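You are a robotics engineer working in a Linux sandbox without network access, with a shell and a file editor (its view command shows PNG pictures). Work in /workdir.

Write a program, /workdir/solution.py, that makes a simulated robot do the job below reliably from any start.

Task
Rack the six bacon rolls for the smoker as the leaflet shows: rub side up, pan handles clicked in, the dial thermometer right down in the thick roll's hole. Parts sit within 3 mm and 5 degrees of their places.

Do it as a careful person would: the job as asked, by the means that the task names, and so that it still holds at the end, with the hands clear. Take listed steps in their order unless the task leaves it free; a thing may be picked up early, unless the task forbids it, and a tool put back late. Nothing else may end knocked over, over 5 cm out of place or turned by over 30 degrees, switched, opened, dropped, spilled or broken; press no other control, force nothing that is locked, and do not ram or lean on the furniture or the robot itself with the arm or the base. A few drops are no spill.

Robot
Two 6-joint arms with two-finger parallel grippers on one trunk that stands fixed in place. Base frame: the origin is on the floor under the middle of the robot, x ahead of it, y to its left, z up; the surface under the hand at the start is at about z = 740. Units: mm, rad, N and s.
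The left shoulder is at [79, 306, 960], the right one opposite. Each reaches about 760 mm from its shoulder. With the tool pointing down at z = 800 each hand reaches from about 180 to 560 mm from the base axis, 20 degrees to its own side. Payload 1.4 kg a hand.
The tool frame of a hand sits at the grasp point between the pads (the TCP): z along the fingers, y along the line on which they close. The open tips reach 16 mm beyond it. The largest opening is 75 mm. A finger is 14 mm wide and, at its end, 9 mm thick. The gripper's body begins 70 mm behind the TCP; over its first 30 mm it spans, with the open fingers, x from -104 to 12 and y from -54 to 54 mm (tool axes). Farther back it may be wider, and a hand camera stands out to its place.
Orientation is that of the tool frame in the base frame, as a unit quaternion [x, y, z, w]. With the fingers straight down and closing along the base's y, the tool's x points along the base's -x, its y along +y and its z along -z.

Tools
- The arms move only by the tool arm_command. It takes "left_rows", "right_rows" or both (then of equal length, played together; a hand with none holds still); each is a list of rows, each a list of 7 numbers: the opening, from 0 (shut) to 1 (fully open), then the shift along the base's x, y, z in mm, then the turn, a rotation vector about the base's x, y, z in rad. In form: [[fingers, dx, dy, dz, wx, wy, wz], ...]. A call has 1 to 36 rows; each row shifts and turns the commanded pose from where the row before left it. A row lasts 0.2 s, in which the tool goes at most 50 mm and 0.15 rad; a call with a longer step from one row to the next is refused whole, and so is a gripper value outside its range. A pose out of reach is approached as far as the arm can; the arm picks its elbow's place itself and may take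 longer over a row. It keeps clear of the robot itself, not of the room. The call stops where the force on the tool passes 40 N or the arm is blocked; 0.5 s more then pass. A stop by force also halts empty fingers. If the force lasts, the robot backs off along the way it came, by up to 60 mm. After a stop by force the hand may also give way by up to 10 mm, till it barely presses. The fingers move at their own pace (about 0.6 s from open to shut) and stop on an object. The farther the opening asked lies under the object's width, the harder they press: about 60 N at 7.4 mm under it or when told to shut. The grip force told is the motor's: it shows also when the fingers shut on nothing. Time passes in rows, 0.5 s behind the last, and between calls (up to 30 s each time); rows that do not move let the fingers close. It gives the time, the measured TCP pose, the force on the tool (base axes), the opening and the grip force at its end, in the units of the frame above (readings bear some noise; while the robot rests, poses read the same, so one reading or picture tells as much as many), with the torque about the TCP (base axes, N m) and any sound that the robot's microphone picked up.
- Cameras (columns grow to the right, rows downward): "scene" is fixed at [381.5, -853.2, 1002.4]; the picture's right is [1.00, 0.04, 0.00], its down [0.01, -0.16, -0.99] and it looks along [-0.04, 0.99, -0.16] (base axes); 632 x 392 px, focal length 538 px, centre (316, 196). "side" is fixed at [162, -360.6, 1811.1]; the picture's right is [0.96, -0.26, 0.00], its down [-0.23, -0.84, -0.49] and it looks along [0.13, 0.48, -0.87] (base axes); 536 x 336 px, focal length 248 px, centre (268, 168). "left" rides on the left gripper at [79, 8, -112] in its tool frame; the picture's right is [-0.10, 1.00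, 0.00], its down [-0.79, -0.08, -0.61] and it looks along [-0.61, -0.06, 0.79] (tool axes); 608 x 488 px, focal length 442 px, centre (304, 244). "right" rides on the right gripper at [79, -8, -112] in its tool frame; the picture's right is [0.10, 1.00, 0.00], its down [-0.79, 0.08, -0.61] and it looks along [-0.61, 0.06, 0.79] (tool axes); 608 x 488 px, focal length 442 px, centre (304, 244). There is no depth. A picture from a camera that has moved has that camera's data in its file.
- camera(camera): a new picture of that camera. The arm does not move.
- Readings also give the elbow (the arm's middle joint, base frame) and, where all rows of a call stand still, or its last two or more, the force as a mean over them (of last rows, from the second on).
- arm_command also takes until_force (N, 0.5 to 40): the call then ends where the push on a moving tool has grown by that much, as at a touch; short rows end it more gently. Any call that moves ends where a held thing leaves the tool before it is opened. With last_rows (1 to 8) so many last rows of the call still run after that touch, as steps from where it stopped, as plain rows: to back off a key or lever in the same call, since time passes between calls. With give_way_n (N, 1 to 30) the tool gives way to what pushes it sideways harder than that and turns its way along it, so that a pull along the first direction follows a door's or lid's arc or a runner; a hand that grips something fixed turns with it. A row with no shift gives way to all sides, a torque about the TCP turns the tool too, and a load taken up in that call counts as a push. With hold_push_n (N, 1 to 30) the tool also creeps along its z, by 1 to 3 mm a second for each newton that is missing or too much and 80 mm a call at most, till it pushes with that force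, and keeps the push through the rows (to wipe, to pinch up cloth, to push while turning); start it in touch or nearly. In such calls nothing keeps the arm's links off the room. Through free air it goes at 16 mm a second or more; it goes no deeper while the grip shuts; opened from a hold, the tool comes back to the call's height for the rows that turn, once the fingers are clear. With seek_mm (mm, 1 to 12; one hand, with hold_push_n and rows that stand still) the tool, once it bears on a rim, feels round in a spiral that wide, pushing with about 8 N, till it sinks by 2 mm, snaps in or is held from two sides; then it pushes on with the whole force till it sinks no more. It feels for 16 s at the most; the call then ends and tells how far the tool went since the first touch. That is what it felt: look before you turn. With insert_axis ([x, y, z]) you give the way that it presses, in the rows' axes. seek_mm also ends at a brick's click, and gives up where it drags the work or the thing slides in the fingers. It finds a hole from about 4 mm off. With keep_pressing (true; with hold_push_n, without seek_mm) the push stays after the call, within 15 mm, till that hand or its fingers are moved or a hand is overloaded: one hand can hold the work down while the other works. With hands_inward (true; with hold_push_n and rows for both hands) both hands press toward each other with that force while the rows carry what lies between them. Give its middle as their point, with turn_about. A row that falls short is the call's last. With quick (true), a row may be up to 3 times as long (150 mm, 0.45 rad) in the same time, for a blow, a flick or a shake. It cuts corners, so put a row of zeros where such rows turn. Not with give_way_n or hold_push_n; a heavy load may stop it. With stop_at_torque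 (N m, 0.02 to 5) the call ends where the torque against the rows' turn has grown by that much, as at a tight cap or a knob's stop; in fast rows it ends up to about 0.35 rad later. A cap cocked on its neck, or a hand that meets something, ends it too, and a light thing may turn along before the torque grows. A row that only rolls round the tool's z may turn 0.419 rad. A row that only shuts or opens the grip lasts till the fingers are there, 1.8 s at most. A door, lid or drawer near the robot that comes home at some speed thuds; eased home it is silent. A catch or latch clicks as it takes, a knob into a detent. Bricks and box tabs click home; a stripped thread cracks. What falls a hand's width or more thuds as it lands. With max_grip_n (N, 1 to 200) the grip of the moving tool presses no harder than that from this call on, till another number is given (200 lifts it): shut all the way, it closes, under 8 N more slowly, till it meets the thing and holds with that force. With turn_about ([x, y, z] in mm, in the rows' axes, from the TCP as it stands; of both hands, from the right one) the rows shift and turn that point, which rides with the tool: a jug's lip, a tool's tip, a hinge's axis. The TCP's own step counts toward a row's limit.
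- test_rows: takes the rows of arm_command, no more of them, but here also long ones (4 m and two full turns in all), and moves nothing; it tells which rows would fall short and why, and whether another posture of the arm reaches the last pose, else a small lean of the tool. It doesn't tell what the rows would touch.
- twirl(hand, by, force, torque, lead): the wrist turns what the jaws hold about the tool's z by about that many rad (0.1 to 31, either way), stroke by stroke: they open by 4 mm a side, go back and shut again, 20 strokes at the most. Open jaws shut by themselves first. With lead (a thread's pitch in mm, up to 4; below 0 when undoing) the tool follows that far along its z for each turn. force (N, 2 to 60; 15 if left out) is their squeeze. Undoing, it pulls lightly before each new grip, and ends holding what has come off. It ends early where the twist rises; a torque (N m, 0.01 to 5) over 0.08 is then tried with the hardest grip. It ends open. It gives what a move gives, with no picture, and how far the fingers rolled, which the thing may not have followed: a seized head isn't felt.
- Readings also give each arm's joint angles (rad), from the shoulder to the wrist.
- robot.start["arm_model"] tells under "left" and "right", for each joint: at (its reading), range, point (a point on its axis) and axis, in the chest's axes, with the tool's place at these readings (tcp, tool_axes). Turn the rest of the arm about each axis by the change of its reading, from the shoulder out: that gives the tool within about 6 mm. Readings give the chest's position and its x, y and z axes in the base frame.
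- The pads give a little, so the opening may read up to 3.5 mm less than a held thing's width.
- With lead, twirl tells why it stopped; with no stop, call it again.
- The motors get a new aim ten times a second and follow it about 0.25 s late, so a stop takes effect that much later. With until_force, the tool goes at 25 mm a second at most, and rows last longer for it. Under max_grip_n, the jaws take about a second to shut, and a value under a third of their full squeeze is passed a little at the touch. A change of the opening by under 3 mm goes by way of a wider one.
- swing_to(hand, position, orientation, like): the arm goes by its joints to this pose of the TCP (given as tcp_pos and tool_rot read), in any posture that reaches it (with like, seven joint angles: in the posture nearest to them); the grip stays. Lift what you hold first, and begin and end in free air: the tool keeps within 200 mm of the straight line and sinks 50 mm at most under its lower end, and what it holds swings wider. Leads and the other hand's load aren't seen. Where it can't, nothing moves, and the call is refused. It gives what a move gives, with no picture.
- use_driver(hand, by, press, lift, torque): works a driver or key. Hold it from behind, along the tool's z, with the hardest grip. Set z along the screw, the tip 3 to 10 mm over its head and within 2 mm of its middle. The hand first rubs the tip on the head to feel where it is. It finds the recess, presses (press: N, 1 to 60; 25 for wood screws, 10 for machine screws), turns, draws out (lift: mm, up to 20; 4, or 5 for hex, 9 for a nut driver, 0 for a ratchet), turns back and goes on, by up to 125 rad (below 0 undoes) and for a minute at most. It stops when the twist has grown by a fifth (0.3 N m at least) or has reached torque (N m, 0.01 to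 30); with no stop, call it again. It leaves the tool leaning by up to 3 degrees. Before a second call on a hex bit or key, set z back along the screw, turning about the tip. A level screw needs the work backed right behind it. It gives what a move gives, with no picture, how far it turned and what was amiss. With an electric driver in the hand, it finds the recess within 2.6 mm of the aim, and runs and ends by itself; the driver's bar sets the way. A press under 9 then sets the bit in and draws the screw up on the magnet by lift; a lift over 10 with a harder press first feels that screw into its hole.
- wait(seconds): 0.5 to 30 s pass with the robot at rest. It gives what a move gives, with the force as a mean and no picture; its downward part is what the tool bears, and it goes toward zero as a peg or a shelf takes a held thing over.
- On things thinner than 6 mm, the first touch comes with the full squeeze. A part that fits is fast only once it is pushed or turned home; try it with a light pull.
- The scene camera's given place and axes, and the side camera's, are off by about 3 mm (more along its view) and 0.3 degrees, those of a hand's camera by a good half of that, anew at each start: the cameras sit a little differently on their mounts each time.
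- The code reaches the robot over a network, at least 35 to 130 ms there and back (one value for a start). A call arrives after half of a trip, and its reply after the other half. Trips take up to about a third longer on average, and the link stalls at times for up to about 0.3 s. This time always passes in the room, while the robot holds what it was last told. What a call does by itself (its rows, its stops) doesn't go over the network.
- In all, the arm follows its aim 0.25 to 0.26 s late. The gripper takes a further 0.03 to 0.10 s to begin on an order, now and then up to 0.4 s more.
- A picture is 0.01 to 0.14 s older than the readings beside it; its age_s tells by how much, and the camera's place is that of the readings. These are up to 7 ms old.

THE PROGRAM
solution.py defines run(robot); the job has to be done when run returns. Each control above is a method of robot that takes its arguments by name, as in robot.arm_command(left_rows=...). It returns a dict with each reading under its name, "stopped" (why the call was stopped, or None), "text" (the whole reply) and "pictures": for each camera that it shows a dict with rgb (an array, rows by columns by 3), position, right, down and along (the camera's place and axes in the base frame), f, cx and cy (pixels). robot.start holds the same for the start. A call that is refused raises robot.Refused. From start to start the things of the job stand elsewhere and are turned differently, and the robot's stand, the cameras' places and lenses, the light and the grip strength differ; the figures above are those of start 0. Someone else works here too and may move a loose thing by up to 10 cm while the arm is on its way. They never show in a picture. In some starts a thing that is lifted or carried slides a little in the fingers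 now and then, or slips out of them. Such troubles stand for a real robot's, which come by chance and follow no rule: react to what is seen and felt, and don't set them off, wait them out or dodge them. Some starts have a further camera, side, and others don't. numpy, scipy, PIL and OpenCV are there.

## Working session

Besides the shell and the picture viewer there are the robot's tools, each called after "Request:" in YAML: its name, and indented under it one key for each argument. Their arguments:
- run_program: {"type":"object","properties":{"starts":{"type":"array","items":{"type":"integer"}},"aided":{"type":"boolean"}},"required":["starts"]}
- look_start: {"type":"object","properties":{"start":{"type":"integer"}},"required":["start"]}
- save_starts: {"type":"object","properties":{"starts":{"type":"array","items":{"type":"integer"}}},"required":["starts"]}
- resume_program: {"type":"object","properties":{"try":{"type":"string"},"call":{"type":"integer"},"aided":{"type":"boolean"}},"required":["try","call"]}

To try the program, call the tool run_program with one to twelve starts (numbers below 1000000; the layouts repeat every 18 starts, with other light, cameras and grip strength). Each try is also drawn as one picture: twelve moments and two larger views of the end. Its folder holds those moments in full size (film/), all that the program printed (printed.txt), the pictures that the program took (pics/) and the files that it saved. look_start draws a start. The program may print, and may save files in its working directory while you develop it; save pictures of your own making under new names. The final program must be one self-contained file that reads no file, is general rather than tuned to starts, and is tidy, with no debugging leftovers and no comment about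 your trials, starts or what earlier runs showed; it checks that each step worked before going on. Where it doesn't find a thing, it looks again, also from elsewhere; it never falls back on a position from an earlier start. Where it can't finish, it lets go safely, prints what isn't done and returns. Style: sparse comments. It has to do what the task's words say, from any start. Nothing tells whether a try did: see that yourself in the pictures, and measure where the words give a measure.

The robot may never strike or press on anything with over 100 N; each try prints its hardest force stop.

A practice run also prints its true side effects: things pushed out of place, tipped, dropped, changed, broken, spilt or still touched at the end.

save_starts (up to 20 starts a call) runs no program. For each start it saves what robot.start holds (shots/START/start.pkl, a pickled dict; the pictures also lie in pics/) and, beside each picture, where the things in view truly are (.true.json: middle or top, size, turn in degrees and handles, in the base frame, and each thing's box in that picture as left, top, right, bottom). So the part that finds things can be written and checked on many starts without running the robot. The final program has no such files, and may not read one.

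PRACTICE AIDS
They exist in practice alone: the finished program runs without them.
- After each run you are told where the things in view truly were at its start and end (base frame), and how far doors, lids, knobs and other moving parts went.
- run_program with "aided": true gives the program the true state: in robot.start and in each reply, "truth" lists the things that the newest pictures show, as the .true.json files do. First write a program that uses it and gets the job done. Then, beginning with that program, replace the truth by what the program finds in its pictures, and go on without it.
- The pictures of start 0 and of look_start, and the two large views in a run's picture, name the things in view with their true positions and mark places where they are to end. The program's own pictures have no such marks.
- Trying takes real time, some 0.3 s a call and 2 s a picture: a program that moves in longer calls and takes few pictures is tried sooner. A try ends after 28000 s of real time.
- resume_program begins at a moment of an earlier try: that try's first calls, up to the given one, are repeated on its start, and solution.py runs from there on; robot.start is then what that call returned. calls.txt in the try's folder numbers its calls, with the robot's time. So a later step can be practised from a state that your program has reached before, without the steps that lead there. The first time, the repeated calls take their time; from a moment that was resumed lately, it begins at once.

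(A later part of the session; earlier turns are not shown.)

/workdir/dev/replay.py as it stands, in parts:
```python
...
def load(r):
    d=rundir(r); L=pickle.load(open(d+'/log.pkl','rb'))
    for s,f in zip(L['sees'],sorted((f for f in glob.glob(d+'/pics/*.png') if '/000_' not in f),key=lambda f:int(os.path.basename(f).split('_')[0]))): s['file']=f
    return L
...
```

```bash
cd /workdir && cat src/b_shapes.py | sed -n 50,290p
```

```text
    return [(colour, 1, border(x - 9, y - 9, z, 6)), (colour, -1, border(x + 9, y + 9, z, 6)),
            (colour, 1, grid((-x / 2, 0, x / 2), (-y / 2, 0, y / 2), [z]))]


@dataclass(eq=False)
class Rest:
    """A way to lie in which a shape is searched for."""
    pose: np.ndarray
    sigma: tuple
    marks: list                 # (colour, weight, points)
    period: float = 180         # degrees of yaw after which the marks repeat
    variants: tuple = (np.eye(4),)  # poses of the thing that the marks do not tell apart


@dataclass(eq=False)
class Shape:
    name: str
    count: int
    edges: np.ndarray
    boxes: list
    rests: list
    two_way: bool = False       # the same when turned end for end
    blur: tuple = (.15, .003, .002)  # mm, rad and share of the distance that a match is off
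    good: float = .65           # least quality of a match
    glimpse: float = .2         # least share of it that must be in sight for a match
    solid: bool = True
    skin: np.ndarray = None     # surface points, normals and colours
    plain: np.ndarray = None    # points at which it shows no colour
    grasps: np.ndarray = None   # tool poses in the thing's frame
    widths: np.ndarray = None
    dislike: np.ndarray = 0     # cost of each grasp
    squeeze: float = 200
    depth: float = 12           # how far it goes down into its place
    plugs: bool = False         # it has pins that go into holes
    hull: np.ndarray = field(init=False)

    def __post_init__(self):
        self.boxes = np.array(self.boxes, float)
        self.hull = np.vstack([b[:3] + grid(*[np.linspace(-h, h, int(2 + h / 14))
                                              for h in b[3:6] - b[6] / 4]) for b in self.boxes])
        if self.grasps is None:
            # No finger gets under the pan or a board, however thin they are.
            self.boxes += (0, 0, -20, 0, 0, 20, 0)
        else:
            widths, dislike = (x + np.zeros(len(self.grasps)) for x in (self.widths, self.dislike))
            points = apply(inv(self.grasps), self.edges[:, :3])
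            fit = ~in_fingers(points, widths[:, None] + 7).any(1) | (not self.plugs)
            self.grasps, self.widths, self.dislike = self.grasps[fit], widths[fit], dislike[fit]


FLAT = (12, 12, .1, .001, .001, .12)
LOOSE = (8, 8, 10, .25, .25, .2)
QUARTERS = rz(degrees(0, 270, 90))
HEADINGS = QUARTERS[::2]
PITCHES = ry(degrees(-52.5, 52.5, 7.5))
SOCKETS = grid((-40, 40), (-139, 139), [29.5])
PAN_FLOOR = 4
GRIP = 72                       # of a handle, over its pins' ends
BLOCK = np.array([135, -90, 80])
HANDLE_BLOCKS = grid([136], (-75, 75), [36])


def pan_shape():
    edges = [rectangle((0, 0, 22.6), 123, 128, 26, step=BLUE_INSIDE, outline=1),
             rectangle((0, 0, .9), 122.4, 126.4, 26, top=False, step=BLUE_INSIDE)]
    edges += [circle(s, 7.5, 12, step=BRIGHT_INSIDE) for s in SOCKETS]
    edges += [circle(s - (0, 0, 1.4), 3, 8, step=DARK_INSIDE) for s in SOCKETS]
    boxes = [(0, 0, 2, 122, 126, 2, 0)] + [(x, y, 15, 7.5, 7.5, 15, 2) for x, y, _ in SOCKETS]
    for s in (-1, 1):
        boxes += [(121.3 * s, 0, 11.3, 1.7, 128, 11.3, 0), (0, 126.3 * s, 11.3, 123, 1.7, 11.3, 0)]
    rest = Rest(shift(z=TABLE), FLAT, plate_marks("blue", 123, 128, 12), 90, QUARTERS[:2])
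    return Shape("pan", 1, np.vstack(edges), boxes, [rest], two_way=True, blur=(.15, .001, .001),
                 glimpse=.04)


def rack_board_shape():
    edges = [rectangle((0, 0, 8.7), 165, 140, 14, outline=1)]
    edges += telltale(rectangle(b, 13, 55, 5) for b in HANDLE_BLOCKS)
    boxes = [(0, 0, 5, 165, 140, 5, 0)] + [(x, y, 23, 13, 55, 13, 0) for x, y, _ in HANDLE_BLOCKS]
    rest = Rest(shift(z=TABLE), FLAT, plate_marks("wood", 165, 140, 9), variants=QUARTERS)
    return Shape("rack board", 1, np.vstack(edges), boxes, [rest], blur=(.5, .003, .002), good=.75)


def meat_board_shape():
    block = [rectangle(BLOCK - (0, 0, 70), 20, 20, 4, top=False, step=DARK_INSIDE)]
    for x, y in grid((-1, 1), (-1, 1)):
        corner = BLOCK + (20 * x, 20 * y, 0)
        block.append(line(corner - (0, 0, 70), corner, 5, face=(x, 0, 0), other=(0, y, 0),
                          outline=1))
    edges = [rectangle((0, 0, 9.5), 165, 122.5, 14, step=BRIGHT_INSIDE, outline=1)]
    edges += telltale(block)
    boxes = [(0, 0, 5, 165, 122.5, 5, 0), (*BLOCK[:2], 45, 20, 20, 35, 0)]
    rest = Rest(shift(z=TABLE), FLAT, plate_marks("white", 165, 122.5, 9), variants=HEADINGS)
    return Shape("meat board", 1, np.vstack(edges), boxes, [rest], blur=(.5, .003, .002), good=.75,
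                 glimpse=.12)


def rack_shape():
    wires, boxes = [], []
    for s in (-1, 1):
        wires += [((55 * s, -119.2, 2), (55 * s, 119.2, 2), 18),
                  ((-55, 119.2 * s, 2), (55, 119.2 * s, 2), 8),
                  ((-27, 39 * s, 25), (27, 39 * s, 25), 5)]
        boxes += [(55 * s, 0, 2, 2, 121, 2, 2), (0, 119.2 * s, 2, 57, 2, 2, 2),
                  (0, 39 * s, 24, 29, 3, 3, 2), (27 * s, 0, 11.8, 2, 100, 2, 2),
                  (0, 117 * s, 14, 29, 3, 13, 2)]
        for y in (-78, 0, 78):
            wires.append(((27 * s, y - 16.3, 11.8), (27 * s, y + 16.3, 11.8), 4))
            wires += [((27 * s, y + 16.3 * u, 11.8), (27 * s, y + 39 * u, 25), 3) for u in (-1, 1)]
    edges = np.vstack([line(*w, radius=2) for w in wires])
    marks = [("steel", 1, edges[:, :3]),
             ("steel", -1, grid((-42, 0, 42), np.linspace(-100, 100, 8), [6]))]
    leaning = [ry(a) @ DOWN @ shift(z=-8.5 - 5 * abs(np.sin(a))) for a in degrees(-40, 40, 5)]
    grasps = chain(shift(z=11.8) @ rz(np.pi / 2), HEADINGS, leaning)
    rests = [Rest(shift(z=TABLE + z), sigma, marks, variants=pose(p=grid([0], (0, -78, 78), [0])))
             for z, sigma in ((10, (6, 6, .5, .004, .004, .08)), (8, LOOSE), (25, LOOSE))]
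    return Shape("rack", 2, edges, boxes, rests, two_way=True, blur=(.2, .003, .003), good=.68,
                 glimpse=.1, solid=False, grasps=grasps, widths=58, depth=19)


def handle_shape():
    edges = [line((-28, 0, 0), (28, 0, 0), 16, radius=8.9, step=RED_INSIDE)]
    boxes = [(0, 0, 0, 29, 9, 9, 8)]
    ends = np.vstack([circle((0, 0, z), r, 18, slopes, step=RED_INSIDE, outline=1)
                      for z, r, slopes in ((0, 7.4, (0, 45)), (-1.5, 8.9, (45, 90)))])
    bend = apply(shift(34, 0, -6) @ ry(degrees(0, 90, 30)), [(0, 0, 6)])[:, 0]
    leg = [moved_edges(shift(29) @ ry(np.pi / 2), ends), circle((40, 0, -48), 5.9, 12),
           line((40, 0, -48), bend[-1], 9, radius=3), line((40, 0, -70), (40, 0, -51), 4, radius=3)]
    leg += [line(a, b, 1, radius=3) for a, b in zip(bend, bend[1:])]
    for M in HEADINGS:
        edges += telltale(moved_edges(M, rows) for rows in leg)
        boxes.append((40 * M[0, 0], 0, 37 - GRIP, 3, 3, 37, 3))
    marks = [("red", 1, grid(np.linspace(-26, 26, 6), (-4, 4), [0])),
             ("red", -.5, border(38, 17, 0, 4))]
    tilts = rx(np.radians([90, -90, 55, -55, 125, -125]))
    rests = [Rest(shift(z=TABLE + 12 + GRIP), (8, 8, 3, .05, .02, .2), marks),
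             Rest(shift(z=TABLE + 18), (6, 6, 8, .15, .1, .15), marks, variants=tilts),
             Rest(shift(z=TABLE + 50), (8, 8, 14, .2, .25, .15), marks, variants=tilts)]
    grasps = chain(rx(degrees(-120, 120, 10)), HEADINGS, PITCHES, DOWN,
                   [shift(z=-back) for back in (2, 6, 10)])
    dislike = 4 * ramp(abs(grasps[:, 0, 2]), .05, .4) + (norm(grasps[:, :3, 3]) - 2) / 4
    return Shape("handle", 2, np.vstack(edges), boxes, rests, two_way=True, blur=(.25, .008, .005),
                 good=.58, grasps=grasps, widths=18.5, dislike=dislike, depth=21.5, plugs=True)


def thermometer_shape():
    dial = [circle((0, 0, 0), 21.5, 14), circle((0, 0, -.7), 23.3, 32, (0, 90), outline=1),
            circle((0, 0, -10.7), 23.3, 32, (90, 135), outline=1),
            circle((0, 0, -13.6), 20.2, 32, (135, 180)),
            line((0, 0, -1), (0, 0, -10), 2, radius=23.3)]
    edges = [*telltale(dial), line((0, 0, -19), (0, 0, -76), 16, radius=2)]
    boxes = [(0, 0, -6.5, x, y, 6.5, 2) for x, y in ((23.3, 8), (8, 23.3), (17.5, 17.5))]
    boxes.append((0, 0, -46, 2, 2, 35, 2))
    face = [("white", 1, circle((0, 0, 0), 15, 12)[:, :3]),
            ("white", -1, circle((0, 0, 0), 29, 12)[:, :3])]
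    steel = [("grey", 1, circle((0, 0, 0), 8, 12)[:, :3]),
             ("grey", -1, circle((0, 0, 0), 31, 12)[:, :3])]
    lying, leaning = (chain(rz(degrees(0, 330, 30)), ry(np.array(tilts)), shift(z=10))
                      for tilts in ([1.45], [.7, 1.3, 1.9]))
    rests = [Rest(shift(z=TABLE + 102), (6, 6, 4, .03, .03, .01), face, 0),
             Rest(shift(z=TABLE + 26), (11, 11, 6, .12, .12, .18), steel, 0,
                  [DOWN @ shift(z=21), *lying]),
             Rest(shift(z=TABLE + 60), (8, 8, 14, .2, .2, .18), steel, 0, leaning)]
    spins, upright = rz(degrees(0, 345, 15)), ry(degrees(-120, 120, 10))
    sideways = ry(np.r_[degrees(70, 120, 5), -degrees(70, 120, 5)])
    by_rim = np.vstack([chain(shift(z=-6), spins, upright, DOWN @ shift(z=-8)),
                        chain(shift(z=-1), spins, sideways, DOWN @ shift(z=-11))])
    by_faces = chain(shift(z=-7), spins, rx(np.radians([90, -90])), shift(z=-26))
    by_stem = chain(shift(z=-50), spins, ry(degrees(50, 310, 13)), DOWN @ shift(z=-7))
    counts = [len(by_rim), len(by_faces), len(by_stem)]
    dislike = np.r_[8 * ramp(by_rim[:, 2, 0], -.4, .1) + norm(by_rim[:, :3, 3] - (0, 0, -6)) - 8,
                    np.repeat([8, 16], counts[1:])]
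    plain = np.vstack([circle((0, 0, -6), r, 12)[:, :3] for r in (8, 17)] + [edges[-1][:, :3]])
    return Shape("thermometer", 1, np.vstack(edges), boxes, rests, blur=(.2, .008, .004), good=.6,
                 plain=plain, grasps=np.vstack([by_rim, by_faces, by_stem]),
                 widths=np.repeat([47, 14, 4], counts), dislike=dislike, squeeze=30, depth=32.5,
                 plugs=True)


# The slim roll on a capsule-shaped grid, from its open end on and from its top round:
# distance from the capsule's spine, orange and red. Each character is a level from "0" up.
ROLL_TABLE = """
@@ROLL@@
"""


def roll_shape(name, count, scale, edges):
    rows = np.array([[[ord(c) - ord("0") for c in part] for part in row.split()]
                     for row in ROLL_TABLE.replace("~", "\\").strip().splitlines()])
    n, _, m = rows.shape
    arc = ((np.arange(n) + .5) / n - .5) * (60 + 20 * np.pi)
    spine = np.clip(arc, -30, 30)
    way = chain(rx(-np.arange(m) * 2 * np.pi / m), ry((arc - spine) / 20))[:, :3, 2]
    points = way.reshape(m, n, 3).swapaxes(0, 1) * (10 + .3 * rows[:, 0, :, None])
    points[..., 0] += spine[:, None]
    points *= scale
    normals = unit(np.cross(np.gradient(points, axis=0),
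                            np.roll(points, -1, 1) - np.roll(points, 1, 1)))
    skin = np.dstack([points, normals, 1.6 * rows[:, 1], .7 * rows[:, 2] - 12]).reshape(-1, 8)
    half = np.multiply((51, 21.3, 18), scale)
    marks = [("meat", 1, grid(np.linspace(-42, 40, 7), (-11, 0, 11), [6]) * scale),
             ("meat", -.5, border(half[0] + 12, half[1] + 10, 0, 5))]
    streaks = [("streaks", *mark[1:]) for mark in marks]
    end = [("streaks", 1, circle((0, 0, 40), 12, 8)[:, :3]),
           ("streaks", 1, grid([0], [0], (-30, -15, 0, 15)))]
    round_it = chain(rx(degrees(-180, 172.5, 7.5)), HEADINGS)
    off_middle = chain([shift(-24), shift(24)], round_it, PITCHES[1::2])
    grasps = np.vstack([chain(round_it, PITCHES), off_middle]) @ DOWN @ shift(z=-11)
    widths = 2 * np.hypot(half[1] * grasps[:, 1, 1], half[2] * grasps[:, 2, 1])
    dislike = (grasps[:, 2, 1] / .4) ** 2 + 8 * (abs(grasps[:, 0, 3]) > 12)
    upright, tipped = (chain(rx(np.radians(tilts)), HEADINGS)
                       for tilts in ([0, 40, -40], [80, -80, 125, -125, 180]))
    low, high = (6, 6, 7, .25, .12, .15), (8, 8, 12, .25, .25, .15)
    rests = [Rest(shift(z=TABLE + half[2] + 9), low, marks, variants=upright),
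             Rest(shift(z=TABLE + half[1] + 6), low, streaks, variants=tipped),
             Rest(shift(z=TABLE + half[2] + 36), high, streaks, variants=[*upright, *tipped]),
             Rest(shift(z=TABLE + half[0] + 7), (8, 8, 8, .05, .05, .3), end, 0,
                  chain(rz(degrees(0, 315, 45)), ry(np.radians([90, -90]))))]
    return Shape(name, count, edges, [(0, 0, 0, *half, .6 * half[2])], rests,
                 blur=(.3, .01, .008), good=.62, skin=skin, grasps=grasps, widths=widths,
                 dislike=dislike, squeeze=22)


HOLE_TOP = 21
PAN, RACK_BOARD, MEAT_BOARD = pan_shape(), rack_board_shape(), meat_board_shape()
BOARDS = RACK_BOARD, MEAT_BOARD
RACK, HANDLE, THERMOMETER = rack_shape(), handle_shape(), thermometer_shape()
SLIM = roll_shape("slim roll", 5, (1.009, 1.009, 1.009), np.zeros((0, 18)))
THICK = roll_shape("thick roll", 1, (1.067, 1.286, 1.286),
                   circle((0, 0, HOLE_TOP), 3.6, 12, step=DARK_INSIDE))
ROLLS = SLIM, THICK


def kin(shape):
    return ROLLS if shape in ROLLS else (shape,)
```

```bash
cd /workdir && cat > tmp/t96.py <<'E'
import glob,json,cv2,numpy as np
# rectify the leaflet from the closest pictures
best=[]
for d in sorted(glob.glob('runs/050_start50[0-4]')+glob.glob('runs/051_start51[259]')):
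    px,py={500:(465,42),501:(415,-8),502:(515,92),503:(415,-8),504:(415,92),512:(465,-8),515:(515,42),519:(415,-8)}[int(d[-3:])]
    for f in glob.glob(d+'/pics/*_[lr]*t.json'):
        c=json.load(open(f)); P=np.array([px+225,py-70,790.])-c['position']
        z=P@c['along']
        if z<50: continue
        u=P@c['right']/z*c['f']+c['cx']; v=P@c['down']/z*c['f']+c['cy']
        if 80<u<530 and 60<v<260: best.append((z,f,u,v))
best.sort(); print(best[:6]); ims=[]
for z,f,u,v in best[:6]:
    im=cv2.imread(f[:-5]+'.png'); im=cv2.copyMakeBorder(im,130,130,130,130,0); u,v=int(u)+130,int(v)+130
    ims.append(cv2.resize(im[v-125:v+125,u-125:u+125],None,fx=2,fy=2,interpolation=cv2.INTER_CUBIC))
cv2.imwrite('tmp/m.png',np.vstack([np.hstack(ims[:3]),np.hstack(ims[3:6])]))
E
python tmp/t96.py
```

```text
[(np.float64(303.97416000000004), 'runs/051_start515/pics/275_right.json', np.float64(177.58462462072436), np.float64(242.6967665541044)), (np.float64(311.48214), 'runs/051_start515/pics/295_left.json', np.float64(231.09508285772017), np.float64(237.5004088131667)), (np.float64(311.83686), 'runs/051_start515/pics/307_left.json', np.float64(228.6091039911061), np.float64(231.5862274139113)), (np.float64(311.97201), 'runs/051_start515/pics/303_left.json', np.float64(230.69243810045654), np.float64(219.19396874738854)), (np.float64(312.65171999999995), 'runs/051_start515/pics/180_left.json', np.float64(332.4195631356194), np.float64(227.35968052886446)), (np.float64(314.88991000000004), 'runs/051_start515/pics/299_left.json', np.float64(240.15171673173018), np.float64(205.5260331777541))]
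```

View /workdir/tmp/m.png

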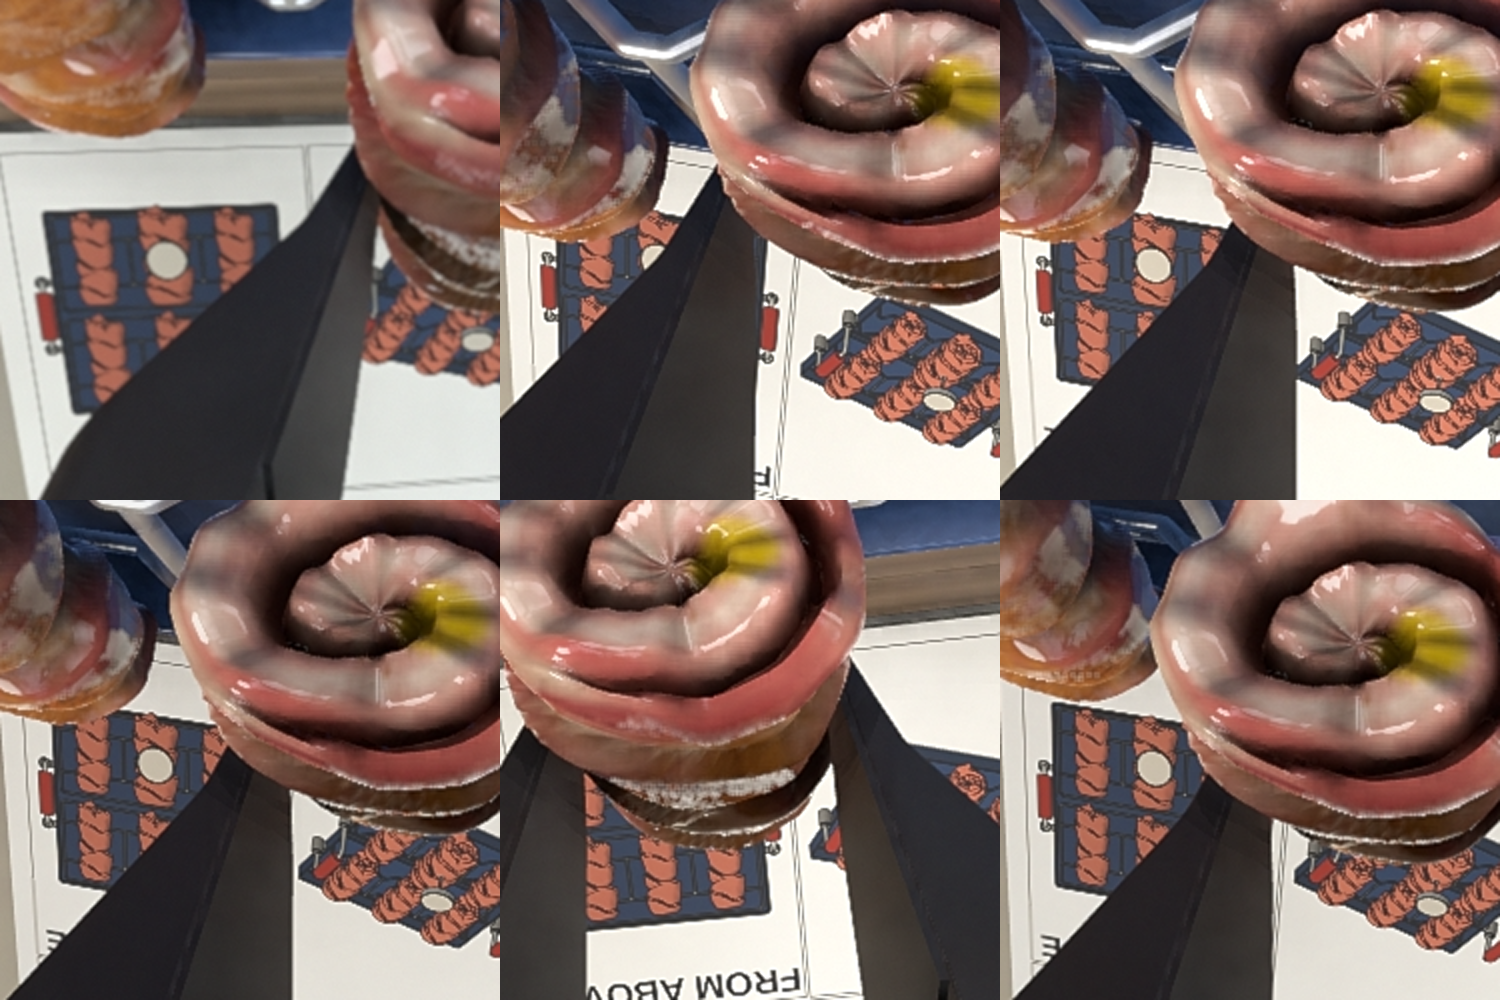

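```bash
cd /workdir && md5sum solution.py runs/05[01]_start500/*.py runs/051_start523/*.py 2>/dev/null; ls -l --time-style=full-iso solution.py; python -m py_compile solution.py && echo ok; cat runs/05[01]_*/printed.txt | sed 's/^[^:]*: //' | sort | uniq -c | sort -rn; echo "tries with slips: $(grep -l 'slipped out' runs/05[01]_*/printed.txt | wc -l)"; tail -12 solution.py
```

```text
2de7e89a11a430e5dc580bb041827552  solution.py
2de7e89a11a430e5dc580bb041827552  runs/050_start500/solution.py
2de7e89a11a430e5dc580bb041827552  runs/051_start523/solution.py
-rw-r--r-- 1 agent agent 108370 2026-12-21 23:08:43.486631170 +0000 solution.py
ok
     13 it does not sit right
      5 the slim roll slipped out
      4 the rack slipped out
      3 the thick roll slipped out
      3 the rack has moved
      2 the slim roll is gone
      2 the slim roll has moved
      2 the hand does not get there
      2 it is out of place
      1 something has moved
tries with slips: 7
            with suppress(Mishap):
                self.park(hand)


def run(robot):
    job = Job(robot)
    try:
        job.survey()
        job.finish()
    except (Stuck, Mishap) as why:
        print(f"Stopped: {why}. Not done:", ", ".join(s.name for s in SLOTS if s not in job.done))
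    job.leave()
```

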